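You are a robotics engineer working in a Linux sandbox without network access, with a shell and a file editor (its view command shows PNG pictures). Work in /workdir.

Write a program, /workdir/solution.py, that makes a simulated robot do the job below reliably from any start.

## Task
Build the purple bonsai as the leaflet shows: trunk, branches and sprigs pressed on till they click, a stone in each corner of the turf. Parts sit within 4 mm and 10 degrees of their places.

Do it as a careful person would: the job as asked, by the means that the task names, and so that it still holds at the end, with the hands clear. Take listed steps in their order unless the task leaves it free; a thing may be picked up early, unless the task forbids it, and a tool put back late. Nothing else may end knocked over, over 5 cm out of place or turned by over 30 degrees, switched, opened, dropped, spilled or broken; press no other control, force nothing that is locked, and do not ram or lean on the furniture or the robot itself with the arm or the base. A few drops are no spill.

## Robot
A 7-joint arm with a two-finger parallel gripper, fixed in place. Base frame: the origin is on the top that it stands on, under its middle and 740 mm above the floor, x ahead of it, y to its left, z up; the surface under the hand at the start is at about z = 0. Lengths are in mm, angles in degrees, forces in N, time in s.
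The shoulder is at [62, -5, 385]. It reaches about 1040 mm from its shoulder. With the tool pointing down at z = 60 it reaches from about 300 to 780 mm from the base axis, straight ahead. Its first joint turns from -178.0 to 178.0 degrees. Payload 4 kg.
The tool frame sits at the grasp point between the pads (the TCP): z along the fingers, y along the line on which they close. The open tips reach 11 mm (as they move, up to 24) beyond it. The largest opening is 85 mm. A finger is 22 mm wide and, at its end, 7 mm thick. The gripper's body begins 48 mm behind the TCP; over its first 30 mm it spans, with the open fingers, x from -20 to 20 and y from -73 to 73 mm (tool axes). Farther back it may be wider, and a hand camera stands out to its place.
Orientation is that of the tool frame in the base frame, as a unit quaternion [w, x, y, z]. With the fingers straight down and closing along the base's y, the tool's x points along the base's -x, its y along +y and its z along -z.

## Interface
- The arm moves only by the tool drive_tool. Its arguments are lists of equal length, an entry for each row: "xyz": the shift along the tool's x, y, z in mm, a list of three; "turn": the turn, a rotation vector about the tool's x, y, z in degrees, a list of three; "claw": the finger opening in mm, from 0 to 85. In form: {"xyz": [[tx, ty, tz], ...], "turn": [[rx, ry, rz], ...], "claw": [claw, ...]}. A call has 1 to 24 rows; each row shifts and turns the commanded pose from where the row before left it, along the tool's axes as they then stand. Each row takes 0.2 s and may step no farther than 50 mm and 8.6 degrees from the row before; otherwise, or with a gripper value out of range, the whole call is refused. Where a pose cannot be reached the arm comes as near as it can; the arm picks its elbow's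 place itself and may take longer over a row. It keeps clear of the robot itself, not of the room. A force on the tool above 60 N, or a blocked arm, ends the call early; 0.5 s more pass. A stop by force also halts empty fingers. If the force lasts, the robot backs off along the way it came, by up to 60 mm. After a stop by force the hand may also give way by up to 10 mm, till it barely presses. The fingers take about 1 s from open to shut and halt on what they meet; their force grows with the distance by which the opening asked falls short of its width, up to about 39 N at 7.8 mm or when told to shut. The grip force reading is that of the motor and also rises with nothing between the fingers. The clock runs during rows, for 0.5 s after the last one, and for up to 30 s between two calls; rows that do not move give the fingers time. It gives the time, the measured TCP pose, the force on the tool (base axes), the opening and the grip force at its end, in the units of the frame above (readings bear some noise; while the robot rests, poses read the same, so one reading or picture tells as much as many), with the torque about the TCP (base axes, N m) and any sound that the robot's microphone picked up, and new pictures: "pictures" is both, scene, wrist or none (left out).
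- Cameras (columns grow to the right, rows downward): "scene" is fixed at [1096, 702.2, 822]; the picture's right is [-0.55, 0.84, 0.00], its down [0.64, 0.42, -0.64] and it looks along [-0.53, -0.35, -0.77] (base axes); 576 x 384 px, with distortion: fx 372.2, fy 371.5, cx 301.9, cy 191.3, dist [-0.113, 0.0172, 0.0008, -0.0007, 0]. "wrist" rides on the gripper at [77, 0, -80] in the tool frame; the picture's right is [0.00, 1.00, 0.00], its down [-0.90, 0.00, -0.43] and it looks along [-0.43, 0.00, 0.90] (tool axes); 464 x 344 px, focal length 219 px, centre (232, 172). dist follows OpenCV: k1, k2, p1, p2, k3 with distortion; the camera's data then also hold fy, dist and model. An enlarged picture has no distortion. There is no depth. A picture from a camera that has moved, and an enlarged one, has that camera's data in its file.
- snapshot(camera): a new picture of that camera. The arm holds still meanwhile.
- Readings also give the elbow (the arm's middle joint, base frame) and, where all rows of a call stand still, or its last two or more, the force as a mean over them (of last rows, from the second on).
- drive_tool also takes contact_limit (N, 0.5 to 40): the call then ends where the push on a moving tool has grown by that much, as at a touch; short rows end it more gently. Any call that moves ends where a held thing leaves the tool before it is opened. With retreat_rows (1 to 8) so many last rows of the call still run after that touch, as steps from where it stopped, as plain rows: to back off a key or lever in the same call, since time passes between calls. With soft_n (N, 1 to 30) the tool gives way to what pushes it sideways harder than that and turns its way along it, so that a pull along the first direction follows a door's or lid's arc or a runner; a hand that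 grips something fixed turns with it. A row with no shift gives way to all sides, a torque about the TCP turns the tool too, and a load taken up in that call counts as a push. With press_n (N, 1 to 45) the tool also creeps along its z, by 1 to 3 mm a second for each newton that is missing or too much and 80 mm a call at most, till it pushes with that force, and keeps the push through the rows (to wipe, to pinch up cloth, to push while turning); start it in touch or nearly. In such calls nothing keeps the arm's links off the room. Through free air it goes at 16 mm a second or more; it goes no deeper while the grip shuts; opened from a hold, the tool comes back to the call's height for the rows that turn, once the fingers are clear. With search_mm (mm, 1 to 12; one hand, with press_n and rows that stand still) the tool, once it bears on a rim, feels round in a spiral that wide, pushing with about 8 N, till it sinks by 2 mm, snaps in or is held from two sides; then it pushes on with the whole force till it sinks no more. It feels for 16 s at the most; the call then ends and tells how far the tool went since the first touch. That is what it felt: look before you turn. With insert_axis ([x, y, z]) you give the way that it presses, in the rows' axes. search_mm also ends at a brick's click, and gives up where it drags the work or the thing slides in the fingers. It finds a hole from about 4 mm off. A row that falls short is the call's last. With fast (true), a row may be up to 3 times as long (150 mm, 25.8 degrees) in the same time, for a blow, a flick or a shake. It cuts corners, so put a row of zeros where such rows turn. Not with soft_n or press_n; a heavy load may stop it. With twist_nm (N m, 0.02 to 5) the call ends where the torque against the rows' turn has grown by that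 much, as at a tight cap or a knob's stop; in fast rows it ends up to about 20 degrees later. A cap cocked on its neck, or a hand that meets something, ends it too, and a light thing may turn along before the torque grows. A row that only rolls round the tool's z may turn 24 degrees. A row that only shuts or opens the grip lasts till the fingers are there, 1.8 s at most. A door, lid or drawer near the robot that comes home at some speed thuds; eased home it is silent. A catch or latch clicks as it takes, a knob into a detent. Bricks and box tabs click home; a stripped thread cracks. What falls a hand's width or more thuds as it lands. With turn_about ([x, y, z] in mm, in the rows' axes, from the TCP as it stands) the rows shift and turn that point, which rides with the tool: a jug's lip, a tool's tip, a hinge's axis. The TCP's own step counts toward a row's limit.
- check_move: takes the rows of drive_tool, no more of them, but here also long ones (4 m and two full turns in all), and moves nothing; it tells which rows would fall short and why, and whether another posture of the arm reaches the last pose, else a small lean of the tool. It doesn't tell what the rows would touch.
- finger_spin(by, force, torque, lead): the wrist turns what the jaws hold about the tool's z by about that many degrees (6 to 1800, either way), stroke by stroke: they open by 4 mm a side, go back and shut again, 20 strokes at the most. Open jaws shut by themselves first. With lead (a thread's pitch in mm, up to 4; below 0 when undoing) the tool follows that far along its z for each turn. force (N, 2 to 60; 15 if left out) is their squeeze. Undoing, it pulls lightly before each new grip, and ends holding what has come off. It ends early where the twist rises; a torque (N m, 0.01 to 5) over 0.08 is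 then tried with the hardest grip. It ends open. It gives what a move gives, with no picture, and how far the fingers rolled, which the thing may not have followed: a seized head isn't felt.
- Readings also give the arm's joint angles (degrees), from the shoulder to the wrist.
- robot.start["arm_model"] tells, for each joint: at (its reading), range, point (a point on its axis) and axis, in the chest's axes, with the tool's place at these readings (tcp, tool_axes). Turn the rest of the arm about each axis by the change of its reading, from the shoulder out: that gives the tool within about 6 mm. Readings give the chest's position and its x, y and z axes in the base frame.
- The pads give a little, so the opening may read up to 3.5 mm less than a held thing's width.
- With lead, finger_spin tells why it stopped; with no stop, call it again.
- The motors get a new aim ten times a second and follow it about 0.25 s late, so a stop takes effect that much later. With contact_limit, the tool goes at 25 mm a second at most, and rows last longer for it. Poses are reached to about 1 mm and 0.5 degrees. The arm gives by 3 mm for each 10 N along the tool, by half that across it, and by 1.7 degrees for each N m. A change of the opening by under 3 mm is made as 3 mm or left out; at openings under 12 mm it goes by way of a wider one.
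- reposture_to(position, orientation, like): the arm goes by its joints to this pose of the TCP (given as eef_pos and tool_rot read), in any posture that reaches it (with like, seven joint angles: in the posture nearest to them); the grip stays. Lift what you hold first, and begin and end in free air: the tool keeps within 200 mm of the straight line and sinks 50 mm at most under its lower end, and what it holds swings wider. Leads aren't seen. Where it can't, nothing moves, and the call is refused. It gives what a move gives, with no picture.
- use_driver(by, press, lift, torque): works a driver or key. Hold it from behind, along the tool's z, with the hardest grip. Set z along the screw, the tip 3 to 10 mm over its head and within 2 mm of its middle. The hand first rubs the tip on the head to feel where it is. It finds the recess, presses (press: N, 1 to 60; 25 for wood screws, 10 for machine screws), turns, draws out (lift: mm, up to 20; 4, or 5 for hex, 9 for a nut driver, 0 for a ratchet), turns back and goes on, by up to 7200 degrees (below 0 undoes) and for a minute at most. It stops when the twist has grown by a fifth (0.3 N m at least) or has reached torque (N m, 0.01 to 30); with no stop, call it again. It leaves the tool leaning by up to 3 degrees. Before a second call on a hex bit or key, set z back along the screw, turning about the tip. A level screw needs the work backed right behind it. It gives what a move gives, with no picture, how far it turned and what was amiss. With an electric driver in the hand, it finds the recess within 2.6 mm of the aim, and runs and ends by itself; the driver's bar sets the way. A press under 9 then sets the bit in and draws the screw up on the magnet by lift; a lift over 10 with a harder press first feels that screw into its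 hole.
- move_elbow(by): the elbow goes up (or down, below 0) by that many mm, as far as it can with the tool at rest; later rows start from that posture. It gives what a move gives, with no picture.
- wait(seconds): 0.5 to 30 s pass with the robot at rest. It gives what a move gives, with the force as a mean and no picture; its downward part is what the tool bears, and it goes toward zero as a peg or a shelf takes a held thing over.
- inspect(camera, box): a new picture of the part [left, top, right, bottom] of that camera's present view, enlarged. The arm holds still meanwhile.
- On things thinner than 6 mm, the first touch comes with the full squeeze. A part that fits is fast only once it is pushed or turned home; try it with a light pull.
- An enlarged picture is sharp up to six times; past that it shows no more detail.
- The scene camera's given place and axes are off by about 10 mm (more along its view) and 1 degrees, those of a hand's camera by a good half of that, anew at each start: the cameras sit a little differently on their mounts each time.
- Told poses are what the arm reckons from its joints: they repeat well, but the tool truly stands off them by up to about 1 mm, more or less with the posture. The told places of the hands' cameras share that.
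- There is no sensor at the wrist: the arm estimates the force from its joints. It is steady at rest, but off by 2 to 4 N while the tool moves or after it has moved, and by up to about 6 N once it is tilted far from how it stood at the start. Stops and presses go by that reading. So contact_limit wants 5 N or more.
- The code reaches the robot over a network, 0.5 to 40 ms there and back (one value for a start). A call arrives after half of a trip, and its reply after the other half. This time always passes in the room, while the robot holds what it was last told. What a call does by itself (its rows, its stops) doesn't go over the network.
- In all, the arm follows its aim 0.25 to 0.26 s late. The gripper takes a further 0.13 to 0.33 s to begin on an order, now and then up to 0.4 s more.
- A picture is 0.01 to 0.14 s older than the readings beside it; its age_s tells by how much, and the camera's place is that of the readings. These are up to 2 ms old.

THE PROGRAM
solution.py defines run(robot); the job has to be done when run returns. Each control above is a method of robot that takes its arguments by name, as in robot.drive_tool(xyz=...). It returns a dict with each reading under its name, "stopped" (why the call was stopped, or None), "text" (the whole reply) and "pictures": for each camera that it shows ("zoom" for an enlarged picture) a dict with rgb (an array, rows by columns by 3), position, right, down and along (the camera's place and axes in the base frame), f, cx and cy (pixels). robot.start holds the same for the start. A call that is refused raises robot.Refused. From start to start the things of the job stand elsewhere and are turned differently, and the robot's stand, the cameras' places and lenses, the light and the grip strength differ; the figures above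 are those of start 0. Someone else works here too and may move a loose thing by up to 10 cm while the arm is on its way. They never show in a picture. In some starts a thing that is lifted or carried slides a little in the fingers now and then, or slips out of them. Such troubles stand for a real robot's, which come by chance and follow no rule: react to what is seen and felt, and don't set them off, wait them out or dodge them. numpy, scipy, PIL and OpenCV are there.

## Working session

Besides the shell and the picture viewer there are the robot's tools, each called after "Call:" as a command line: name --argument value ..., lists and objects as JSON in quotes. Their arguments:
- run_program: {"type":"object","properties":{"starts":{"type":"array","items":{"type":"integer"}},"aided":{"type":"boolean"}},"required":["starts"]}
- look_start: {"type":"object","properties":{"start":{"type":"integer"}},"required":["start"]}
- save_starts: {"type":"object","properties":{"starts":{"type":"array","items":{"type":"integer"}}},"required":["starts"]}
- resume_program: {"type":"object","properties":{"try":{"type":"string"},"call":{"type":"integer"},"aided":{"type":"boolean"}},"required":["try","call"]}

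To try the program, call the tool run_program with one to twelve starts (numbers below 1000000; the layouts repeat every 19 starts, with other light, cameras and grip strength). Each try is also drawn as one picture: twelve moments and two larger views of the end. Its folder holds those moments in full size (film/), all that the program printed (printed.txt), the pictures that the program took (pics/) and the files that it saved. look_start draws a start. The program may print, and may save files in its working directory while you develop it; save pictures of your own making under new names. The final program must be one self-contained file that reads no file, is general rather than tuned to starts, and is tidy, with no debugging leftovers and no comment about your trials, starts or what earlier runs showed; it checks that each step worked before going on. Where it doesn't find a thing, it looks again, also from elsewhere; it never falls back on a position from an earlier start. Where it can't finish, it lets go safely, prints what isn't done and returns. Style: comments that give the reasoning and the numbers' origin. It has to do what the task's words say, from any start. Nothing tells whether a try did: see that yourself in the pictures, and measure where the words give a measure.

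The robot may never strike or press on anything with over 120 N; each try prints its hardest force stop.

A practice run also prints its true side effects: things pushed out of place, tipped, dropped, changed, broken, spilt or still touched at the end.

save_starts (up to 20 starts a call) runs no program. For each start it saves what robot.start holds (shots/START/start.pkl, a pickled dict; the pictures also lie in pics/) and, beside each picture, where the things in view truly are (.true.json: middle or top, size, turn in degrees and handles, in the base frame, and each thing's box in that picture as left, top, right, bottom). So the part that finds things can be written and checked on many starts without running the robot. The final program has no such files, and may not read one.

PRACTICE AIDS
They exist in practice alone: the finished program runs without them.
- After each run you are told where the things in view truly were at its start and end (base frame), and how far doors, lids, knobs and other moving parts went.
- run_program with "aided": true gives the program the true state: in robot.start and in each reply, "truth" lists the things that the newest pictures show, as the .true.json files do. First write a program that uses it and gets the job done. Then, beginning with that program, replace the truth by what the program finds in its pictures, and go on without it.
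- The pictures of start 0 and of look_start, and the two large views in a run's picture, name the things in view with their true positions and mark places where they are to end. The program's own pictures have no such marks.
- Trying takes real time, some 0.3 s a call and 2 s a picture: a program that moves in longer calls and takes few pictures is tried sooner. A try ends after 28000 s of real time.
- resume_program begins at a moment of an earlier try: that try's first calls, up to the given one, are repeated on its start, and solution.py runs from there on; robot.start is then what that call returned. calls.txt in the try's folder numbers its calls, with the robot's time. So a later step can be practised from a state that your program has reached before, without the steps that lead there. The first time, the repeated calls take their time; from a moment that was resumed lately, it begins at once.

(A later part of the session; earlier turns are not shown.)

```bash
cd /workdir && cat src/80_bench* && cat src/72_find_parts*
```

```text
# ---------------------------------------------------------------- the work bench: what is where, and moving over it

SPRIG_COUNT, PART_COUNT = 10, 18
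BLACK_KINDS = (TRUNK, *BRANCHES.values())
ALL_KINDS = (SPRIG, STONE, *BLACK_KINDS)
LEAFLET = Shape([("white", sheet((-210.4, 210.4), (5, 306)))])
STAND_SCREEN = screen_of([block((-97, 123), (-135, 220), (50, 104)), drum(60, 0, 100, 440, 55, count=8),
                          drum(-55, 175, 100, 600, 35, count=8)])
FAR_REACHES = (20, 15, 10, 6, 4, 3, 2, 1.2, 0.8, 0.6)  # for fits that start from an uncalibrated camera
POT = np.vstack([rounded(117, 72, 14, RIM + 1), rounded(117, 72, 14, 56), rounded(102, 57, 14, 0)])


class Bench:
    def __init__(self, robot):
        self.arm = Arm(robot)
        self.kin = self.arm.kin
        self.planter = self.table = self.leaflet = self.held = None
        self.boards, self.loose = [], []
        self.built = []  # the steps that are done
        self.surveyed, self.counted = False, 0  # how many parts the last survey found, loose or built
        self.stock_in_doubt = self.planter_in_doubt = False

    def tree(self):
        return [Part(step.kind, self.planter.pose @ step.seat) for step in self.built]

    def obstacles(self, without=None):
        """Till all things are found, the lowest 130 mm over the table count as taken, and the leaflet as larger."""
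        doubt = 3 if self.surveyed else 35
        tent = np.vstack([sheet((-212 - doubt, 212 + doubt), (0, 308 + doubt)) - doubt * EY, block((-212, 212), (0, 260), [0])])
        rims = [chain_balls([(*a, 3), (*b, 3)], 8) for a, b in ((tent[0], tent[1]), (tent[1], tent[3]), (tent[3], tent[2]))]
        walls = [[0, -1, 0, TABLE_DEPTH - 45], [-1, 0, 0, TABLE_HALF + 250]]  # the bamboo wall's rails; the side wall
        things = [thing for thing in (self.planter, *self.boards, *self.loose, *self.tree()) if thing is not without]
        blocks = [np.float32([[0, 0, 1, 0 if self.surveyed else -130]]), faces(apply(self.leaflet, tent)), *STAND_BLOCKS,
                  *(np.float32([wall] @ inv(self.table)) for wall in walls),
                  *(faces(apply(thing.pose, thing.kind.core)) for thing in things if thing.kind.core is not None)]
        balls = np.vstack([STAND_BALLS, placed_balls(self.leaflet, np.vstack(rims))] + [thing.balls for thing in things])
        if without is not None and without.on_peg:  # the peg inside it is in nobody's way
            balls = balls[norm(balls[:, :3] - apply(without.pose, [0, 0, 6])) > 13]
        return Obstacles(blocks, balls)

    def to_edge(self, points):
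        """How far points are inside the table's edges."""
        x, y, _ = np.moveaxis(apply(inv(self.table), points), -1, 0)
        return np.minimum(TABLE_HALF - np.abs(x), np.minimum(y, TABLE_DEPTH - y))

    def in_planter(self, points, margin=0):
        return np.all(np.abs(apply(inv(self.planter.pose), points)[..., :2]) - margin < [110, 65], -1)

    def travel(self, postures, tools, costs, obstacles):
        """To the cheapest of these tool poses that there is a way to, in about its posture. Returns its number, or
        None. What is carried keeps off the table's edges if it can, in case it should slip."""
        load = self.held.balls if self.held else None
        for wary in (True, False) if self.held else (False,):
            left = costs.copy()
            for _ in range(min(np.isfinite(costs).sum(), 6)):
                k = np.argmin(left)
                q, miss = self.kin.refine(tools[k], postures[k])
                ends = np.array([self.arm.tool[:3, 3], tools[k, :3, 3]])

                def allowed(places):
                    near_an_end = self.to_edge(ends) - 25 + 0.15 * norm((places[:, None] - ends)[..., :2])
                    return self.to_edge(places) > np.minimum(120, near_an_end.min(1))

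                route = miss < 2 and find_route(self.kin, obstacles, self.arm.joints, q, round(self.arm.opening), load,
                                                allowed if wary else None)
                log("route", route and len(route), "miss %.1f" % miss, q.round(), wary)  # DEV
                if route:
                    with suppress(NoWay):  # the robot keeps clear of itself by rules of its own
                        self.arm.follow(route)
                        return k
                # Postures like this one will hardly do better, and near ones are the easiest to get to.
                left += 1.5 * short_of(np.abs(postures - q) @ JOINT_WEIGHT, 150) + np.abs(postures - self.arm.joints) @ JOINT_WEIGHT / 300
                left[k] = np.inf

    def vantage(self, target, distance, unlike=(), elevations=(88, 70, 55), rolled=False, steep=False):
        """Shows the hand camera a target, from a side (or with a roll) unlike that of earlier views. The target is
        put 12 degrees above the picture's middle, away from the fingers."""
        obstacles = self.obstacles()
        sides = np.vstack([heading(np.arange(0, 360, 30.0 if e < 85 else 360), e) for e in elevations])
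        sight = target + sides[:, None] * np.arange(55, distance, 12)[:, None]
        hidden = short_of(np.minimum(obstacles.ball_gap(sight, 0), obstacles.block_gap(sight)), 20) if self.surveyed else 0 * sides[:, 0]
        axes = frame_zy(-sides, EY)[:, None] @ axis_turns(UP, np.arange(0, 360, 30.0)) @ rot([-12, 0, 0])
        cameras = pose((target + distance * sides)[:, None], axes).reshape(-1, 4, 4)
        tools = cameras @ inv(self.arm.mount)
        cost, q = best_postures(self.kin, obstacles, [tools], self.arm.joints)
        cost += np.repeat(6 * hidden + 3 * steep * norm(sides[:, :2]), axes.shape[1])
        cost += np.where(obstacles.hand_gap(tools, round(self.arm.opening)) > 25, 0, np.inf)
        for view in unlike:
            cost += 5 * short_of(angle_between(cameras[:, :3, 3] - target, view.pose[:3, 3] - target), 42)
            cost += 3 * rolled * short_of(angle_between(cameras[:, :3, 0], view.pose[:3, 0]), 80)
        if self.travel(q, tools, cost, obstacles) is None:
            if distance > 450:
                raise Trouble("no place to look from")
            self.vantage(target, distance + 90, unlike, elevations, rolled, steep)

    def look_round(self, target, distance, radius, count, elevations=(88, 70, 55), from_above=False):
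        views = []
        for _ in range(count):
            self.vantage(target, distance, views, elevations, steep=from_above and not views)
            views.append(self.arm.look(target, radius).behind([self.held] if self.held else []))
        return views

    def find_room(self, view):
        planter = self.planter.pose if self.planter else find_planter([view])
        leaflet = None if planter is None else find_leaflet([view], planter)
        if leaflet is not None:
            self.planter = self.planter or Part(PLANTER, planter, play=(15, 15, 0.5, 0.05, 0.05, 5))
            self.leaflet, self.table = leaflet, find_table([view], leaflet)
        return leaflet is not None

    def table_pixels(self, view):
        """What a view shows of the table and the boards round the planter, as the camera gave it."""
        places, inside = self.places(self.planter.pose[:3, 3], 300)
        places = places[~inside & (self.screened([view])[0].probe("open", places) > 0.99)]
        return sample(view.raw, view.project(places)[0])

    def calibrate(self):
        """Finds the planter, and with it how the two cameras really sit. Returns the views."""
        arm = self.arm
        arm.glide(shifted(arm.aim, max(420 - arm.aim[2, 3], 20) * UP))  # the leaflet is 270 mm high
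        if not self.find_room(arm.scene) and not self.find_room(arm.look(camera="scene")):
            raise Trouble("the planter and the leaflet are not to be seen")
        DEV["tag"] = "cal"  # DEV
        views = []
        for distance in (400, 300, 260, 330, 260, 400):
            middle = apply(self.planter.pose, [0, 0, 60])
            self.vantage(middle, distance, views, rolled=True)
            if not views:
                arm.gains = dict(wrist=colour_gains(self.table_pixels(arm.look())), scene=colour_gains(self.table_pixels(arm.scene)))
                log("gains", arm.gains["wrist"] * 100, arm.gains["scene"] * 100)  # DEV
            views.append(arm.look(middle, 130 if distance < 400 else 220))
            if len(views) in (1, 3) and (found := find_planter(views)) is not None:
                self.planter.pose = found
        rough = self.planter.pose
        for shift in block((0, -8, 8), (0, -8, 8), [0]):  # a fit may get caught on a wrong edge of the rim
            self.planter.pose = rough
            arm.mount = fit([self.planter], views, 2 * FAR_REACHES, shifted(NOMINAL_MOUNT, shift))
            if self.planter.match > 0.5:
                break
        ends = self.planter.pose @ level_poses([0, 0, 0], 180)
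        self.planter.pose = ends[probe_score(ends, DISC_PROBES, views).argmax()]
        arm.mount = fit([self.planter], views, mount=arm.mount)
        log("planter", self.planter.pose[:3, 3], azimuth_of(self.planter.pose[:3, 0]), "match", self.planter.match, probe_score(ends, DISC_PROBES, views), "mount", arm.mount[:3, 3])  # DEV
        if self.planter.match < 0.5:
            raise Trouble("the planter could not be measured")
        return views

    def screened(self, views, pot=True):
        """The views, knowing what stands in the way of the loose parts."""
        screens = [STAND_SCREEN, screen_of([sheet((-215, 215), (0, 312))], self.leaflet)]
        screens += bool(pot) * [screen_of([POT], self.planter.pose)]
        return [view.behind(screens + self.tree()) for view in views]

    def assembly(self, play, pivot=(0, 0, 0)):
        """The planter and all that is on it, as one body. Stones lie less exactly, so they only hide things. A pin
        can still be made out through the outer leaves of a crown."""
        solids, limbs = [(COLOURS[colour], corners) for colour, corners in PLANTER.shape.solids], []
        for step in self.built:
            shape = sprig_shape(bush=0.75) if step.kind is SPRIG else step.kind.shape
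            if step.kind is SPRIG:  # it covers its pin
                solids = [solid for solid in solids if solid[0] != "green" or norm(solid[1].mean(0) - step.seat[:3, 3]) > 15]
            solids += [("hidden" if step.kind is STONE else COLOURS[colour], apply(step.seat, corners))
                       for colour, corners in shape.solids]
            limbs += [placed_balls(step.seat, limb) for limb in shape.limbs]
        return Body(Shape(solids, limbs), self.planter.pose, play, pivot=pivot)

    def follow_planter(self, views):
        """Finds the planter again, where it was or elsewhere."""
        found = find_planter(views)
        starts = [self.planter.pose, *([] if found is None else found @ level_poses([0, 0, 0], 180))]
        bodies = []
        for start in starts:
            if angle_between(start[:3, 0], self.planter.pose[:3, 0]) < 90:
                bodies.append(self.assembly((8, 8, 0.3, 0.05, 0.05, 4)))
                bodies[-1].pose = start
                fit(bodies[-1:], views, (12, 8, 5, 3, 2, 1.2, 0.8))
        log("follow planter", [(b.pose[:3, 3], b.match) for b in bodies])  # DEV
        best = max(bodies, key=lambda body: body.match)
        if best.match > 0.3:
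            self.planter.pose = best.pose

    def watch_planter(self):
        """Someone may have moved the planter, or the hand may have dragged it. The scene camera tells."""
        DEV["tag"] = "watch"  # DEV
        middle, body = apply(self.planter.pose, [0, 0, 100]), self.assembly((4, 4, 0.3, 0.05, 0.05, 2))
        view = self.arm.look(middle, 170, "scene")
        fit([body], [view], (7, 5, 3, 2, 1.2, 0.8))
        log("watch", (body.pose - self.planter.pose)[:3, 3], "%.1f" % gap(body.pose, self.planter.pose)[1], "match %.2f" % body.match, body.seen)  # DEV
        shift, turn = gap(body.pose, self.planter.pose)
        if body.seen > 40 and (body.match < 0.3 or shift > 4 or turn > 2):
            self.follow_planter([self.arm.look(middle, 300, "scene")])
            self.planter_in_doubt = True
        elif body.seen > 100 and body.match > 0.45 and shift > 1.5:
            self.planter.pose = body.pose
        if self.planter_in_doubt:
            self.follow_planter(self.look_round(apply(self.planter.pose, [0, 0, 100]), 330, 160, 2))
            self.planter_in_doubt = False
            self.tune_scene()

    def tune_scene(self):
        """For when the hand camera has just seen the planter. The tree shows the scene camera's own error better than
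        the flat rim did, which leaves it up to 10 mm off at the height of the pins."""
        DEV["tag"] = "tune"  # DEV
        body, view = self.assembly(None), self.arm.look(apply(self.planter.pose, [0, 0, 100]), 170, "scene")
        view.play = SCENE_DOUBT
        for _ in range(2):
            fit([body], [view], (12, 10, 8, 6, 5, 4, 3, 2, 1.2, 0.8))
            view.pose = view.fitted
        log("tune scene", (view.pose - self.arm.scene.pose)[:3, 3], "match %.2f" % body.match, body.seen)  # DEV
        if body.match > 0.45 and body.seen > 100:
            self.arm.scene.pose = view.pose

    def survey(self, views=()):
        """Looks over both halves of the table with both cameras, and finds everything anew. Given the views of the
        calibration, it refines that: from far off, a roll of the hand camera on its mount shows better."""
        arm, halves, wide, close = self.arm, [], [], []
        for x in (330, -370):
            DEV["tag"] = "near" if x > 0 else "far"  # DEV
            halves.append(self.look_round(apply(self.table, [x, 240, 20]), 420, 400, 3))
            DEV["tag"] = "scene"  # DEV
            close.append(arm.look(apply(self.planter.pose, [0, 0, 60]), 150, "scene"))
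            wide.append(arm.look(apply(self.table, [-x, 240, 20]), 300, "scene"))  # the half that the arm is not over
        near, far = halves
        if views:
            before = arm.mount  # DEV
            arm.mount = fit([self.planter], [*views, *near, *far], FAR_REACHES, arm.mount)
            log("mount refit", (arm.mount - before)[:3, 3], rotvec(before[:3, :3].T @ arm.mount[:3, :3]), "match %.2f" % self.planter.match)  # DEV
        for view in close:
            if not arm.scene_is_calibrated and (found := calibrate_scene(view, self.planter.pose)) is not None:
                arm.scene.pose, arm.scene_is_calibrated = found, True
                self.find_room(arm.scene)
        if arm.scene_is_calibrated:
            for half, view in zip((far, near), wide):
                view.pose = arm.scene.pose
                half.append(view)
        if self.counted:
            self.follow_planter([*near, *far])
        leaflet = Body(LEAFLET, self.leaflet, (10, 10, 0.1, 0.1, 0.1, 2))
        fit([leaflet], [view.behind([screen_of([POT], self.planter.pose)]) for view in [*views, *near, *far]], (15, 10, 6, 4, 3, 2))
        log("leaflet match", leaflet.match, (leaflet.pose - self.leaflet)[:3, 3])  # DEV
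< truncated lines 241-342 >
... :2, 3], "score %.2f" % scores[0])  # DEV
    return Part(kind, poses[0]) if scores[0] > 0.2 else None


def pick_peaks(points, votes, views, radius, need):
    """The points that most views vote for (views x points). Each one that is taken explains the votes along its rays."""
    peaks = []
    while True:
        total = np.where((votes > 0.4).sum(0) >= need, votes.sum(0), -np.inf)
        if not len(total) or total.max() < 0.6 * need:
            return peaks
        peak = points[total.argmax()]
        peaks.append(peak)
        for row, view in zip(votes, views):
            behind = norm(np.cross(points - peak, unit(peak - view.pose[:3, 3]))) < radius
            row[behind] = np.minimum(row[behind], 0)
        votes[:, norm(points - peak) < 1.2 * radius] = -1


def facing(view, points, radius, count):
    """Round each point, a ring that faces the camera."""
    axes = frame_zy(points - view.pose[:3, 3], view.pose[:3, 1])
    return points[:, None] + ring([0, 0, 0], radius, count) @ np.swapaxes(axes, 1, 2)


def open_mean(view, values, points):
    """The mean over those points that are not hidden; it fades if most of them are."""
    return values.sum(-1) / np.maximum(view.probe("open", points).sum(-1), 0.55 * points.shape[-2])


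def crown_votes(view, points):
    inner, outer = np.concatenate([facing(view, points, 8, 4), facing(view, points, 18, 12)], 1), facing(view, points, 29, 12)
    return open_mean(view, view.probe("lilac", inner), inner) - 0.5 * np.maximum(view.probe("purple", outer), 0).mean(-1)


STEM_PROBES = np.vstack([ring([0, 0, z], 3, 4) for z in (3, 8, 13)])


def find_sprigs(views, places):
    """Crowns first (lying, propped up or standing), then the way each stem points."""
    points = (places[:, None] + np.outer((21, 32, 43), UP)).reshape(-1, 3)
    points = points[sum(view.probe("lilac", points) > 0 for view in views) >= min(2, len(views))]
    votes = np.array([crown_votes(view, points) for view in views]).reshape(len(views), -1)
    sprigs = [pose_sprig(views, crown, np.unique(places[norm((places - crown)[:, :2]) < 25, 2]))
              for crown in pick_peaks(points, votes, views, 27, min(2, len(views)))]
    sprigs.sort(key=lambda sprig: -sprig.match * sprig.seen)
    return [sprig for k, sprig in enumerate(sprigs) if not any(sprig.is_at(better) for better in sprigs[:k])]


def pose_sprig(views, crown, levels):
    """Its crown is a drum, so it nearly always lies flat on one of these levels, or stands on either end."""

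    def rate(T):
        stem = apply(T, STEM_PROBES)
        score = -0.3 * np.maximum(2 + levels[0] - stem[..., 2].min(-1), 0) - 0.3 * np.maximum(16 + levels[0] - apply(T, CROWN)[:, 2], 0)
        for view in views:
            beyond = view.probe("stem", apply(T, ring([0, 0, -7], 3, 4))).mean(-1)
            in_sight = norm(np.cross(T[:, :3, 2], unit(crown - view.pose[:3, 3]))) > 0.7
            in_sight |= T[:, :3, 2] @ (crown - view.pose[:3, 3]) > 0
            shown = (view.probe("lilac", stem) + view.probe("stem", stem)).mean(-1) - 0.3 * beyond
            score += 2 * crown_votes(view, apply(T, CROWN)) + np.where(in_sight, shown, np.minimum(shown + 1, 1))
        return score / len(views)

    def best(stems, heights, play, handicap=0.0):
        """The probes only come near: a clear outline of the stem counts as well."""
        axes = frame_zy(stems, unit([0.31, 0.83, 0.47]))
        poses = np.vstack([pose(np.r_[crown[:2], z] - axes @ CROWN, axes) for z in heights])
        poses, scores = climb(poses, rate, np.array(play), CROWN, seeds=6, tries=40)
        sprig = Part(SPRIG, poses[0], np.maximum(0.6 * np.array(play), 0.3))
        fit([sprig], nearest, (4, 3, 2, 1.2, 0.8))
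        return scores[0] + sprig.match * min(sprig.seen / 20, 1) - handicap, sprig

    nearest = sorted((view for view in views if view.probe("open", crown[None])[0] > 0.5),
                     key=lambda view: norm(view.pose[:3, 3] - crown) / view.focal[0])[:4]
    azimuths = np.arange(0, 360, 10)
    ways = [best(heading(azimuths), levels + 21, [3, 3, 0, 0, 0, 10]), best([UP], levels + 43, [3, 3, 0, 0, 0, 0]),
            best([-UP], levels + 17, [3, 3, 0, 0, 0, 0]),
            best(np.vstack([heading(azimuths, e) for e in (-35, 0, 35)]), [crown[2]], [3, 3, 4, 10, 10, 10], 0.45)]
    DEV["sprig"] = [w[0] for w in ways]  # DEV
    return max(ways, key=lambda way: way[0])[1]


def stone_votes(view, points):
    inner, outer = facing(view, points, 6.5, 10), facing(view, points, 23, 10)
    return np.minimum(-open_mean(view, pallor_step(view, inner, outer, 0.1), outer), open_mean(view, view.probe("white", inner), inner))


def find_stones(views, places):
    points = places + 10 * UP
    points = points[sum(view.probe("white", points) > 0 for view in views) >= min(2, len(views))]
    votes = np.array([stone_votes(view, points) for view in views]).reshape(len(views), -1)
    return [pose_stone(views, middle - 10 * UP) for middle in pick_peaks(points, votes, views, 20, min(2, len(views)))]


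def pose_stone(views, foot):
    """The votes follow the lit side and may be 8 mm off. The steepest views show the cleanest outline."""
    views = [view for view in views if view.probe("open", foot[None] + 10 * UP)[0] > 0.5]
    views = sorted(views, key=lambda view: -unit(view.pose[:3, 3] - foot)[2])[:3]
    rough = Part(STONE, pose(foot), (8, 8, 0.1, 0.1, 0.1, 40))
    fit([rough], views, (12, 10, 8, 6, 5))
    stones = [Part(STONE, rough.pose @ T, (3, 3, 0.1, 0.3, 0.3, 25)) for T in level_poses([0, 0, 0], 45)]
    for stone in stones:
        fit([stone], views, (5, 4, 3, 2, 1.2, 0.8))
    return max(stones, key=lambda stone: stone.match)


@lru_cache(None)
def probes_of(kind):
    """Rows of colour, points, weight, and the leeway in mm that a collar's far side calls for."""
    black = np.vstack([limb[::2, :3] for limb in kind.shape.limbs] + [[0, 0, 16], [0, 0, 22]])
    return [("black", black, 2.0, 0), ("green", np.array(kind.pins) + 6 * UP, 0.35 * len(kind.pins), 2),
            *((colour, np.array([middle], float), 0.5, 12) for colour, middle in kind.collars.items())]


def black_score(kind, poses, views, leeway):
    """A collar that is not seen may just be hidden by the part itself, so that counts little against a pose."""
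    score = 0
    for colour, points, weight, more in probes_of(kind):
        points = apply(poses, points)
        for view in views:
            score += weight * np.maximum(view.probe(colour, points, leeway + more), -0.3 if colour in kind.collars else -1).mean(-1)
    return score / len(views)


def find_spots(views, colour, level, allowed):
    """Places where the views agree on a small patch of this colour; collars may show in one view only."""
    spots = [(view, view.blobs(colour)[0][:40]) for view in views]
    points = np.vstack([view.on_level(pixels, level + z) for view, pixels in spots for z in range(4, 110, 5)])
    points = points[allowed(points)]
    points = points[np.all([view.probe("black", points, 40) + view.probe("open", points) > -0.2 for view in views], 0)]
    votes = np.array([np.maximum(view.probe(colour, points, 8), -0.1) for view in views]).reshape(len(views), -1)
    return pick_peaks(points, votes, views, 12, min(2 if colour == "green" else 1, len(views)))[:14 if colour == "green" else 3]


ANY_TURN = Rotation.random(2000, random_state=0).as_matrix()


def settle(part, views):
    """Fits a black part. A collar that shows one side only may have drawn the search 10 mm off, so a fair fit is
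    tried again with a longer reach."""
    fit([part], views, (5, 4, 3, 2, 1.2, 0.8))
    for reach in (5, 10, 10):
        if 0.2 < part.match < 0.45:
            trial = copy(part)
            fit([trial], views, (*np.linspace(reach, 3, reach - 2), 2, 1.2, 0.8))
            part = trial if trial.match > part.match - 0.03 else part
    return part


def black_candidates(kind, views, spots, level, allowed):
    """Hangs the part by its pins and collars on the spots of their colours, turned every way, and fits the best poses."""

    def rate(T, leeway):
        lowest = (apply(T, kind.balls[::5, :3])[..., 2] - kind.balls[::5, 3]).min(-1) - level  # it lies there or on a board
        return black_score(kind, T, views, leeway) - 0.04 * np.maximum(np.abs(lowest - 7) - 7 - leeway / 2, 0)

    hooks = [("green", pin + 6 * UP) for pin in kind.pins] + list(kind.collars.items())
    poses = [pose(place - ANY_TURN @ hook, ANY_TURN) for colour, hook in hooks for place in spots[colour]]
    if not poses:
        return []
    poses = np.vstack(poses)
    lowest = apply(poses, np.array([[0, 0, 10], *kind.pins]))[..., 2].min(-1) - level
    poses = poses[(lowest > -8) & (lowest < 50) & allowed(apply(poses, kind.middle))]
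    parts = []
    while len(poses) and len(parts) < 12 and not any(part.match > 0.5 for part in parts):
        best = climb(poses, lambda T: rate(T, 20), np.array([4, 4, 4, 8, 8, 8]), kind.middle, seeds=100, rounds=4, tries=25)[0]
        best = climb(best, lambda T: rate(T, 5), np.array([3, 3, 3, 4, 4, 4]), kind.middle, seeds=40, rounds=6, tries=30)[0]
        for T in distinct(best, 4, 15, 15):
            parts.append(part := settle(Part(kind, T), views))
            part.rank = part.match + 0.3 * rate(part.pose[None], 5)[0]
            poses = poses[norm(apply(poses, kind.middle) - part.middle) > 80]  # a like part or a dark corner may have drawn the search
    log(kind.name, [(round(p.rank, 2), round(p.match, 2), p.middle.round()) for p in parts])  # DEV
    return [part for part in parts if part.match > 0.33]


def find_black_parts(kinds, views, level, allowed):
    spots = {colour: find_spots(views, colour, level, allowed) for colour in {"green"}.union(*(kind.collars for kind in kinds))}
    return [part for kind in kinds for part in black_candidates(kind, views, spots, level, allowed)]


def share_out(candidates):
    """The branches are much alike, so each place goes to the kind that fits it best."""
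    found = []
    for part in sorted(candidates, key=lambda part: -part.rank):
        if all(other.kind is not part.kind and not overlap(part, other) for other in found):
            found.append(part)
    return found


def overlap(a, b):
    return (cKDTree(a.balls[:, :3]).query(b.balls[:, :3])[0] < 7).mean() > 0.15


def hold_play(kind):
    """How far from where it was pinched a part is mostly found. A crown rolls, a stone's flat sides keep it level."""
    return np.array({SPRIG: [2, 0.8, 2, 3, 5, 3], STONE: [1, 0.8, 1, 1.5, 2, 5]}.get(kind, [1.2, 0.8, 1.2, 3, 5, 3]), float)


def presence(part, views):
    """From -1 to 1, how well the views show a part where it is thought to be."""
    if part.kind is STONE:
        twin = Part(STONE, part.pose, (1, 1, 0.5, 1, 1, 3))
        fit([twin], views)
        return 2 * twin.match - 0.6
    if part.kind is SPRIG:
        return np.mean([crown_votes(view, apply(part.pose, CROWN)[None])[0] for view in views])
    points = apply(part.pose, probes_of(part.kind)[0][1])
    return np.mean([open_mean(view, view.probe("black", points, 6), points) for view in views])


def swung_poses(held, view, pinch):
    """Pinched by a twig or a collar, a black part may swing round by 40 degrees. These poses suit its colours best."""
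    six = np.random.default_rng(0).normal(size=(3000, 6)) * [2, 1, 2, 15, 25, 15]
    pivot, turns = apply(inv(held.pose), pinch), rot(six[:, 3:]) @ held.pose[:3, :3]

    def rate(T):
        return black_score(held.kind, view.tool @ T, [view], 4) - 0.03 * norm((apply(T, pivot) - pinch) * [1, 3, 1])

    poses = climb(pose(pinch + six[:, :3] - turns @ pivot, turns), rate, np.array([2, 1, 2, 4, 4, 4]), pivot,
                  seeds=60, rounds=5, tries=30)[0]
    return distinct(poses, 8, 6, 10)


def find_in_hand(held, view, opening):
    """The pads centre a part, but it may roll between them, turn or slide. If it is not found near where it is
    thought to be, fits start from farther and farther off."""
    kind, play, pinch = held.kind, hold_play(held.kind), np.array([0, 0, tip_depth(opening) - 9])
    if kind is SPRIG:
        held.shape = sprig_shape(min(opening / 40, 1))
        held.pose = pose(held.pose[:3, 3], frame_zy(held.pose[:3, 2], EY))
        pinch = apply(held.pose, CROWN)
    if kind is STONE and opening < 29:  # it has turned its narrow side to the pads
        across = held.pose[:3, 1] * np.sign(held.pose[1, 1])
        held.pose = nudged(held.pose, np.r_[0, -held.middle[1], 0, np.degrees(np.cross(across, EY))], held.middle)
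    random, trials = np.random.default_rng(0), []
    for count, scatter in ((1, 0), (8, 1), (20, 2)):
        nudges = scatter * random.normal(size=(count, 6)) * play * [1.5, 0.4, 1.5, 1.7, 1.7, 1.7]
        starts = [nudged(held.pose, six, pinch) for six in nudges]
        if scatter == 1 and kind in BLACK_KINDS:
            starts += swung_poses(held, view, pinch)
        for start in starts:
            trial = Body(held.shape, start, max(1, scatter) * play, True, apply(inv(start), pinch))
            fit([trial], [view], (6, 5, 4, 3, 2, 1.2, 0.8, 0.6))
            moved = np.r_[apply(trial.pose @ inv(held.pose), pinch) - pinch, rotvec(trial.pose[:3, :3] @ held.pose[:3, :3].T)] / play
            filled = view.probe("stem", apply(trial.placed(view), STEM_PROBES)).mean() if kind is SPRIG else 1  # or it lies on leaves
            trials.append((trial.match * min(trial.seen / 14, 1) - 0.015 * norm(moved) - 2 * max(0.3 - filled, 0), trial))
        score, best = max(trials, key=lambda trial: trial[0])
        if score > (0.65 if kind is SPRIG else 0.5):
            break
    log("   in hand tries", len(trials), "score %.2f" % score)  # DEV
    if score > 0.25:
        held.pose, held.pivot = best.pose, best.pivot
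    held.match, held.seen = best.match, best.seen
    return score > 0.25


def find_stem(scene, held, eye):
    """Slides the end of a held sprig's stem along the line of sight from another eye, till its outline parts stem
    colour from the rest in the scene camera's picture. Returns that shift, or None. Nothing counts as hidden here,
    as the rough shape of the hand would often cover a stem that does show."""
    view, at = copy(scene), held.placed(scene)
    view.screens, view.masks = [], {}
    o = outline(view, [Body(Shape([("lilac", held.shape.solids[0][1])]), at)], 2)
    if o is None:
        return None
    low, sight = apply(inv(at), o["point"])[:, 2] < 9, unit(at[:3, 3] - eye)
    along, aside = block(np.arange(-12, 12.1, 0.4), (-1.2, 0, 1.2), [0]).T[:2]
    shifts = np.outer(along, sight) + np.outer(aside, unit(np.cross(sight, at[:3, 3] - view.pose[:3, 3])))
    pixels, depth = view.project(o["point"][low] + shifts[:, None])
    score = stem_step(view, pixels, view.focal[0] / depth[..., None] * o["normal"][low]).mean(1) / 2 - 0.03 * np.abs(aside)
    k = np.argmax(score - 0.01 * np.abs(along))
    return along[k] * sight if score[k] > 0.4 else None
```

```bash
cd /workdir && cat src/85_hold*
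```

```text
# ---------------------------------------------------------------- taking, holding and laying down

EASE = 5  # how much wider than a part the fingers open to leave it


class Step:
    """One part's place on the planter or on its mate, and how far the peg or pin there goes into it."""

    def __init__(self, name, kind, place, depth=0.0, mate=None):
        self.name, self.kind, self.place, self.depth, self.mate = name, kind, place, depth, mate
        self.measured = None  # where the part is seen to sit: the pegs leave it about 3 degrees of play
        self.fast = kind is STONE  # whether it needs no more pressing
        # The ways to leave it there: a sprig is round, and the rim may keep the fingers from setting a stone quite down.
        # A stone is a little lopsided, and turns back by about 2 degrees as it settles.
        self.ways = level_poses([0, 0, 0], 5 if kind is SPRIG else 360)
        if kind is STONE:
            self.ways = pose(np.outer(np.arange(9), UP), rot(2 * UP))

    @property
    def seat(self):
        """The part's pose in the planter's frame."""
        if self.measured is not None:
            return self.measured
        return self.place if self.mate is None else self.mate.seat @ self.place


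def leaflet_steps():
    """In the leaflet's order. Within one of its pictures the lower pins come first, while the hand has room there."""
    trunk = Step("trunk", TRUNK, TRUNK_SEAT, 17.4)
    branches = {colour: Step(BRANCHES[colour].name, BRANCHES[colour], pose(top, rot(azimuth * UP)), PEG_LENGTH, trunk)
                for colour, (top, azimuth) in STUBS.items()}
    steps = [*(Step(f"stone {k + 1}", STONE, place) for k, place in enumerate(STONE_PLACES)), trunk, *branches.values()]
    for mates in ((trunk, branches["blue"]), [branches["red"]], [branches["yellow"]]):
        sprigs = [Step(f"sprig {k + 1} on the {mate.name}", SPRIG, pose(pin), PIN_LENGTH, mate)
                  for mate in mates for k, pin in enumerate(mate.kind.pins)]
        steps += sorted(sprigs, key=lambda step: step.seat[2, 3])
    return steps


class Handler(Bench):
    def rate(self, poses, grips, obstacles, spare, **options):
        """Costs and postures (poses x grips) of the hand at a part that stands at one of these poses."""
        tools = np.reshape(poses, (-1, 1, 4, 4)) @ grips["tool"]
        widths = np.broadcast_to(grips["width"], tools.shape[:2])
        cost, q = rate_grips(self.kin, obstacles, tools.reshape(-1, 4, 4), widths.ravel(), spare, self.arm.joints, **options)
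        return cost.reshape(tools.shape[:2]), q.reshape(*tools.shape[:2], 7)

    def blindness(self, tools, q, seat, obstacles):
        """What it costs that the cameras cannot watch a sprig go on: the tree may hide the pin from the hand camera,
        the robot may hide it from the scene camera, or both may look the same way."""
        pin, scene = apply(seat, 6 * UP), self.arm.scene.pose[:3, 3]
        sights = unit(apply(shifted(tools, 20 * UP), self.arm.mount[:3, 3]) - pin)
        hidden = short_of(obstacles.ball_gap(pin + sights[:, None] * np.arange(20, 110, 8)[:, None], 0), 6)
        beam = Obstacles(obstacles.blocks[:1], chain_balls([(*pin, 0), (*scene, 0)], 10))
        blocked = short_of(np.minimum(beam.hand_gap(tools, 42), beam.arm_gap(self.kin, q)), 12)
        return 3 * np.minimum(hidden, 1) + 2 * np.minimum(blocked + short_of(angle_between(sights, scene - pin), 70), 1)

    def seat_costs(self, step, without):
        """For each firm grip, the cost of putting the part in its place with it."""
        grips, stone, obstacles = step.kind.grips, step.kind is STONE, self.obstacles(without)
        seat = self.planter.pose @ step.seat @ (step.ways[-1] if stone else np.eye(4))
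        options = dict(least=-1.5, upward=True) if step.kind is SPRIG else {}  # at need, the hand may graze leaves
        (cost,), (q,) = self.rate(seat, grips, obstacles, EASE, **options)
        if step.kind is SPRIG:  # grips that differ only by a turn about the stem serve alike
            cost += 0.5 * self.blindness(seat @ grips["tool"], q, seat, obstacles)
            family = np.unique(grips["tool"][:, 2].round(2) + 0.0, axis=0, return_inverse=True)[1].ravel()
            cost = np.array([cost[family == k].min() for k in range(family.max() + 1)])[family]
        return cost + grips["cost"]

    def way_out(self, part):
        """The direction in which to lift a part: straight up, unless something overhangs it."""
        ways, obstacles = np.vstack([UP, *(heading(np.arange(0, 360, 45.0), e) for e in (60, 35))]), self.obstacles(part)
        room = np.min([obstacles.load_gap(shifted(part.pose, far * ways), part.kind.balls) for far in (12, 25, LIFT)], 0)
        return UP if part.on_peg else ways[np.argmin(short_of(room, 4) - ways[:, 2])]

    def pick_costs(self, part, grips):
        """Grips like those that have failed on the part cost more."""
        cost, q = self.rate(part.pose, grips, self.obstacles(part), part.kind.spare,
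                            least=0 if part.kind is STONE else 1.2, way=self.way_out(part))
        cost[0] += part.on_peg * np.maximum(off_axis(grips["tool"]) - 10, 0) / 4  # pinched far from its socket, it tends to jam
        for tool in part.tried:
            cost[0] += 4 * (norm(grips["tool"][:, :3, 3] - tool[:3, 3]) < 12) * (angle_between(grips["tool"][:, :3, 1], tool[:3, 1]) < 20)
        return cost[0], q[0]

    def spread_out(self, kind, rests, obstacles, count, propped=False):
        """These ways for a part to lie, turned every way on the places of the bare table that have the most room
        round them and are in easy reach, and what each costs for being near the table's edge. A branch may also be
        propped up all round the boards."""
        places = apply(self.table, block(np.arange(-540, 541, 20), np.arange(100, 500, 20), [0]))
        room = cKDTree(obstacles.balls[obstacles.balls[:, 2] < 250, :2]).query(places[:, :2])[0]
        merit = np.minimum(room, 130) - 0.3 * np.maximum(np.abs(norm(places[:, :2] - self.kin.shoulder[:2]) - 560) - 120, 0)
        merit -= 60 * short_of(self.to_edge(places), 180)
        merit[obstacles.block_gap((places + 12 * UP)[:, None]) < 10] = -np.inf
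        spots = np.array(distinct(pose(places[np.argsort(-merit)]), count, 55, 0))
        rests = (level_poses(spots[:, :3, 3], 30)[:, None] @ rests).reshape(-1, 4, 4)
        if kind in BRANCHES.values() and propped:
            for board in self.boards:
                edge = loop_balls(rounded(*(board.kind.core[-1, :2] - 18), 1, 0), 0, 45)[:, :3]
                rests = np.vstack([rests, board.pose @ level_poses(edge, 30) @ kind.propped])
            rests = rests[self.to_edge(rests[:, :3, 3]) > 70]
        rests = rests[obstacles.load_gap(shifted(rests, 9 * UP), kind.balls) > 6]
        return rests, 5 * short_of(self.to_edge(apply(rests, kind.middle)), 180)

    def locate(self, part):
        """Looks at a part from two sides, or more if its outline is not clear, and farther round if it is not there."""
        DEV["tag"] = "locate"  # DEV
        kind, views, new = part.kind, [], None
        for elevations in ((88, 70, 55, 42), (88, 70, 55, 42), (55, 42, 30), (70, 55, 42)):
            self.vantage(part.middle, 230, views, elevations, steep=kind is STONE and not views)
            views.append(self.arm.look(part.middle, kind.reach + 55))
            if len(views) > 1:
                found = [p for p in self.take_stock(views, part.middle, kind.reach + 40, {SPRIG, STONE, kind}) if p.kind is kind]
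                new = min(found, key=lambda p: norm(p.middle - part.middle), default=None) or self.confirm(part, views)
                if new is not None:
                    fit([new], new.views, (5, 3, 2, 1.2, 0.8, 0.6))
                    log("located match %.2f" % new.match, new.seen); note_truth(new)  # DEV
                    if new.match > 0.45 and new.seen > 15:
                        break
                elif len(views) > 2:
                    break
        self.loose = [other for other in self.loose if other is not part or other is new]
        if new is None:
            self.search(part.middle, kind.reach + 115)
            raise Trouble(f"the {kind.name} is not where it was")
        new.tried = part.tried if norm(new.middle - part.middle) < 6 else []
        new.failures = part.failures
        return new

    def confirm(self, part, views):
        """The finders expect things to lie on something level. One that sits askew on the tree is only fitted anew."""
        part.views = self.screened(views, pot=False)
        fit([part], part.views, (6, 4, 3, 2, 1.2, 0.8))
        if part.match > 0.4 and part.seen > 15 or part.kind is SPRIG and presence(part, part.views) > 0.5:
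            self.loose += [] if part in self.loose else [part]
            return part

    def search(self, middle, radius):
        DEV["tag"] = "search"  # DEV
        self.take_stock(self.look_round(middle, 350, radius + 15, 3), middle, radius, ALL_KINDS)

    def plan_detour(self, part, seat_cost):
        """The ways to take a part and lay it down so that it can be taken better: grips, costs, postures,
        and the rests with their onward costs."""
        kind, obstacles = part.kind, self.obstacles(part)
        # A sprig is round, so once it is held it counts as pinched along its y.
        finals = some_best(np.where((kind is not SPRIG) | (np.abs(kind.grips["tool"][:, 1, 1]) > 0.99), seat_cost, np.inf), 80)
        grips = {key: np.concatenate([kind.grips[key], column]) for key, column in loose_grips(self.kin, obstacles, part).items()}
        cost, q = self.pick_costs(part, grips)
        cost += grips["cost"]
        picks = some_best(cost, 60)
        if not len(picks) or not len(finals):
            raise Trouble(f"the {kind.name} is out of reach")
        grips, cost, q = subset(grips, picks), cost[picks], q[picks]
        held = dict(grips, tool=pose(axes=axis_turns(UP, (kind is SPRIG) * (90 - azimuth_of(grips["tool"][:, :3, 1])))) @ grips["tool"])
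        for spots in (6, 35):
            rests, risk = self.spread_out(kind, kind.rests, obstacles, spots, part.failures < 4)
            total = self.rate(rests, held, obstacles, EASE)[0] + cost
            useful = some_best(total.min(1) + risk, 300)
            rests, total = rests[useful], total[useful]
            lying = pose(rests[:, :3, 3], frame_zy(rests[:, :3, 2], np.cross(UP, rests[:, :3, 2]))) if kind is SPRIG else rests
            onward = (self.rate(lying, subset(kind.grips, finals), obstacles, kind.spare)[0] + seat_cost[finals]).min(1)
            # A poor rest may still lead to a better one, the more likely the nearer it is.
            onward = np.minimum(onward, 20 + norm(rests[:, :3, 3] - self.kin.shoulder) / 100) + risk[useful]
            total = (total + onward[:, None]).min(0, initial=np.inf)
            if total.min() < 16:
                break
        DEV["held"] = held  # DEV
        return grips, total, q, rests, onward

    def choose(self, step):
        """The loose part that is easiest to bring to this step's place, and what each grip costs there."""
        kind = step.kind
        parts = [part for part in self.loose if part.kind is kind]
        if not parts:
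            self.stock_in_doubt = True
            raise Trouble(f"no {kind.name} is to be found")
        parts = [part for part in parts if self.in_planter(part.middle) and part.failures < 3][:1] or parts  # those are in the way
        seat_cost = self.seat_costs(step, parts[0] if len(parts) == 1 else None)
        costs = [self.pick_costs(part, kind.grips)[0] for part in parts]
        ranks = [min((cost + seat_cost).min(), cost.min() + 20, 35) + 4 * part.failures ** 2 for cost, part in zip(costs, parts)]
        log("ranks", np.array(ranks))  # DEV
        return parts[np.argmin(ranks)], seat_cost

    def fetch(self, step):
        """Takes a part for this step, if need be by way of laying it down otherwise. Returns when it is held ready."""
        kind = step.kind
        for _ in range(4):
            part, seat_cost = self.choose(step)
            part = self.locate(part)
            part.failures += 1  # this counts against it for as long as it is not in its place
            cost, q = self.pick_costs(part, kind.grips)
            log("pick", np.isfinite(cost).sum(), "seat", np.isfinite(seat_cost).sum(), "both", np.isfinite(cost + seat_cost).sum(), "best %.1f" % (cost + seat_cost).min())  # DEV
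            direct = cost + seat_cost
            if direct.min() > 9:
                grips, detour, detour_q, rests, onward = self.plan_detour(part, seat_cost)
                log("detour %.1f" % detour.min(initial=99), len(detour), len(rests))  # DEV
                if detour.min(initial=np.inf) + 3 < direct.min():
                    self.pick(part, grips, detour, detour_q, rough=kind is SPRIG)  # its crown may hide its stem
                    self.lay_down(rests, onward)
                    continue
            return self.pick(part, kind.grips, direct, q)
        raise Trouble(f"the {kind.name} does not come to lie in a useful way")

    def grasp(self, part, grips, cost, q):
        """Shuts the fingers on a loose part with the cheapest grip that the arm can get to."""
        arm, kind = self.arm, part.kind
        arm.grip(grips["width"][np.argmin(cost)] + kind.spare)
        k = self.travel(q, way_back(part.pose @ grips["tool"]), cost, self.obstacles())
        if k is None:
            raise Trouble(f"the {kind.name} is out of reach")
        grip, width = grips["tool"][k], grips["width"][k]
        arm.grip(width + kind.spare)
        part.tried = part.tried + [grip]
        log("grip", k, "cost %.1f" % cost[k], "width", width, "z in part", grip[:3, 2], "at", grip[:3, 3], "z", (part.pose @ grip)[:3, 2])  # DEV
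        DEV["tag"] = "before"  # DEV
        view = self.screened([arm.look(part.middle, kind.reach + 12)], pot=part.middle[2] < TURF)
        before = part.pose  # DEV
        if presence(part, view) < 0.3:
            raise Trouble(f"the {kind.name} has been moved")
        fit([part], part.views + view, (5, 3, 2, 1.2, 0.8, 0.6))
        log("sharpened %.1f %.1f" % gap(before, part.pose), "match %.2f" % part.match, part.seen); note_truth(part)  # DEV
        at = part.pose @ grip
        at = shifted(at, max(2.0 - apply(at, hand_corners(width))[:, 2].min(), 0) * UP)
        arm.glide(at @ pose([0, 0, -38]), 15)
        if not arm.line(at, 5, contact_limit=7) or gap(arm.tool, at)[0] < 2.5:
            arm.grip(0)
            arm.rest()
            # The pads read up to 3.5 mm under a part's width, limbs are knotty, a crown gives and a stone may turn.
            if max(width - (14 if kind in (SPRIG, STONE) else 7), 3) < arm.opening < width + 7:
                self.loose.remove(part)
                self.held = Part(kind, inv(arm.tool) @ part.pose, hold_play(kind))
                self.held.held, self.held.width, self.held.failures = True, width, part.failures
                return
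        arm.grip(width + kind.spare)
        arm.line(way_back(arm.aim), 12)
        raise Trouble(f"the fingers did not get round the {kind.name}")

    def width_held(self):
        """In steps of 3 mm, so that the few shapes of the hand can be kept. A crown springs back from the squeeze by
        nearly a third, to 42 mm or more."""
        opening = self.arm.opening
        if self.held.kind is SPRIG and opening > 20:
            opening = max(opening, min(1.25 * opening, 48), self.held.width, 42)
        return 3 * np.ceil(opening / 3)

    def draw_off(self, part):
        """Rocked about its socket as it rises, a branch does not jam on its square peg. If it does, the board's 6 N
        hang on the hand; else the force reading ends within 2 N of half its former offset."""
        arm = self.arm
        at, offset = arm.aim, arm.force[2]
        for heights in np.arange(0, 16, 0.4).reshape(2, -1):
            arm.drive([nudged(at, np.r_[h * UP, 2.5 * heading(110 * h)], apply(part.pose, [0, 0, 6])) for h in heights])
        arm.line(shifted(at, 20 * UP), 3)
        log("drawn off %.1f" % (arm.force[2] - offset / 2))  # DEV
        if arm.force[2] - offset / 2 < -4:
            raise Trouble(f"the {part.kind.name} takes the board along")

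    def pick(self, part, grips, cost, q, rough=False):
        arm = self.arm
        self.grasp(part, grips, cost, q)
        at = arm.aim
        try:
            if part.on_peg and part.kind is not SPRIG:
                self.draw_off(part)
            if arm.line(shifted(at, LIFT * self.way_out(part)), 5, contact_limit=25) and self.holding():
                raise Trouble(f"the {part.kind.name} does not come free")
            self.measure_held(rough)
        except Trouble:
            if self.holding():  # what is badly held is not carried about
                arm.line(at, 3, contact_limit=8)
                self.let_go()
                self.loose.append(part)
            raise

    def holding(self):
        """Fingers that are told to shut end at 0 if nothing is between them."""
        self.arm.rest()
        return self.held is not None and self.arm.opening > 2.5

    def measure_held(self, rough=False):
        """Finds out how the part sits in the fingers now. If a rough idea will do, it need not be seen."""
        arm, held = self.arm, self.held
        if not self.holding():
            raise Trouble(f"the {held.kind.name} has slipped out of the fingers")
        DEV["tag"] = "held"  # DEV
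        view = arm.look(apply(arm.tool, held.middle), held.kind.reach + 12)
        before = held.pose  # DEV
        found = find_in_hand(held, view, arm.opening)
        held.width = self.width_held()
        log("in hand", (held.pose - before)[:3, 3], rotvec(held.pose[:3, :3] @ before[:3, :3].T), "match %.2f" % held.match, held.seen); note_truth(held, arm.tool)  # DEV
        if not found and not rough:
            raise Trouble(f"the {held.kind.name} is not to be made out in the fingers")

    def bring(self, goals, extra=0.0, on_pin=False):
        """Carries the held part over the best of these goals, and returns its number."""
        held, obstacles = self.held, self.obstacles()
        tools = goals.reshape(-1, 4, 4) @ inv(held.pose)
        cost, q = rate_grips(self.kin, obstacles, tools, np.full(len(tools), held.width), EASE, self.arm.joints, -2, upward=on_pin)
        cost += extra + (self.blindness(tools, q, goals[0], obstacles) if on_pin else 0)
        len(cost) and log("bring", np.sort(cost)[:4], np.argmin(cost), on_pin and self.blindness(tools, q, goals[0], obstacles)[np.argmin(cost)])  # DEV
        k = self.travel(q, shifted(tools, LIFT * UP), cost, obstacles)
        if k is None:
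            raise NoWay(f"no way to carry the {held.kind.name} there")
        return k

    def let_go(self, upward=False):
        """Opens, backs off and shuts again, to feel whether the part has stayed behind."""
        arm, held = self.arm, self.held
        arm.grip(max(arm.opening, held.width - 3 * (held.kind is not SPRIG)) + EASE)
        arm.line(way_back(arm.aim, upward), 10)
        arm.grip(0)
        if self.holding():
            held.width += 6
            raise Trouble(f"the {held.kind.name} has stayed in the fingers")
        self.held = None
        arm.grip(30)

    def bring_to_rest(self, rests, onward):
        """Carries the held part over one of these poses, or else over another in which it lies still. Failing that,
        it is to be set down as it hangs in the fingers. Returns the pose."""
        kind = self.held.kind
        hanging = pose(axes=self.arm.tool[:3, :3] @ self.held.pose[:3, :3])
        balls = placed_balls(hanging, kind.balls)
        hanging = shifted(hanging, -np.r_[apply(hanging, kind.middle)[:2], np.min(balls[:, 2] - balls[:, 3])])
        for spots in (6, 35):
            (steady, risk), (askew, more) = (self.spread_out(kind, some, self.obstacles(), spots) for some in (kind.rests, hanging[None]))
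            goals = np.array([*rests, *steady, *askew])
            with suppress(NoWay):
                return goals[self.bring(goals, np.r_[onward, 40 + risk, 46 + more])]
        raise Trouble(f"no room to lay the {kind.name} down")

    def lay_down(self, rests=(), onward=()):
        arm, held = self.arm, self.held
        rest = self.bring_to_rest(rests, onward)
        at = rest @ inv(held.pose)
        for _ in range(3):  # the force reading jumps as the arm sets off, and may stop it in mid air
            if not arm.line(shifted(at, -2 * UP), 3, contact_limit=6) or (arm.tool - at)[2, 3] < 3 or not self.holding():
                break
        if not self.holding():
            raise Trouble(f"the {held.kind.name} has slipped out of the fingers")
        log("laid down at", (arm.tool - at)[:3, 3], rest[:3, 3], rest[:3, 2], "tilt %.0f" % angle_between(rest[:3, 2], UP))  # DEV
        part = Part(held.kind, arm.tool @ held.pose)
        part.failures = held.failures
        self.let_go()
        self.loose.append(part)

    def recover(self):
        """After a mishap: lays down what is still held, or looks for what has dropped."""
        if self.holding():
            self.arm.line(shifted(self.arm.tool, 25 * UP), 4, contact_limit=15)  # it may still be on a peg
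            self.lay_down()
        elif self.held is not None:
            fallen, self.held = apply(self.arm.tool, self.held.middle), None
            self.arm.grip(30)
            self.search(fallen * [1, 1, 0] + 25 * UP, 200)


def off_axis(tools):
    """How far from the socket's axis grips (in the part's frame) pinch it."""
    return norm(apply(tools, [0, 0, 15])[..., :2])


def subset(grips, rows):
    return {key: column[rows] for key, column in grips.items()}


def some_best(cost, count):
    """Indices of finite costs: the best, and an even spread of the rest for variety."""
    order = np.argsort(cost)[:np.isfinite(cost).sum()]
    rest = order[count // 2:]
    return np.r_[order[:count // 2], rest[::max(2 * len(rest) // count, 1)]].astype(int)
```

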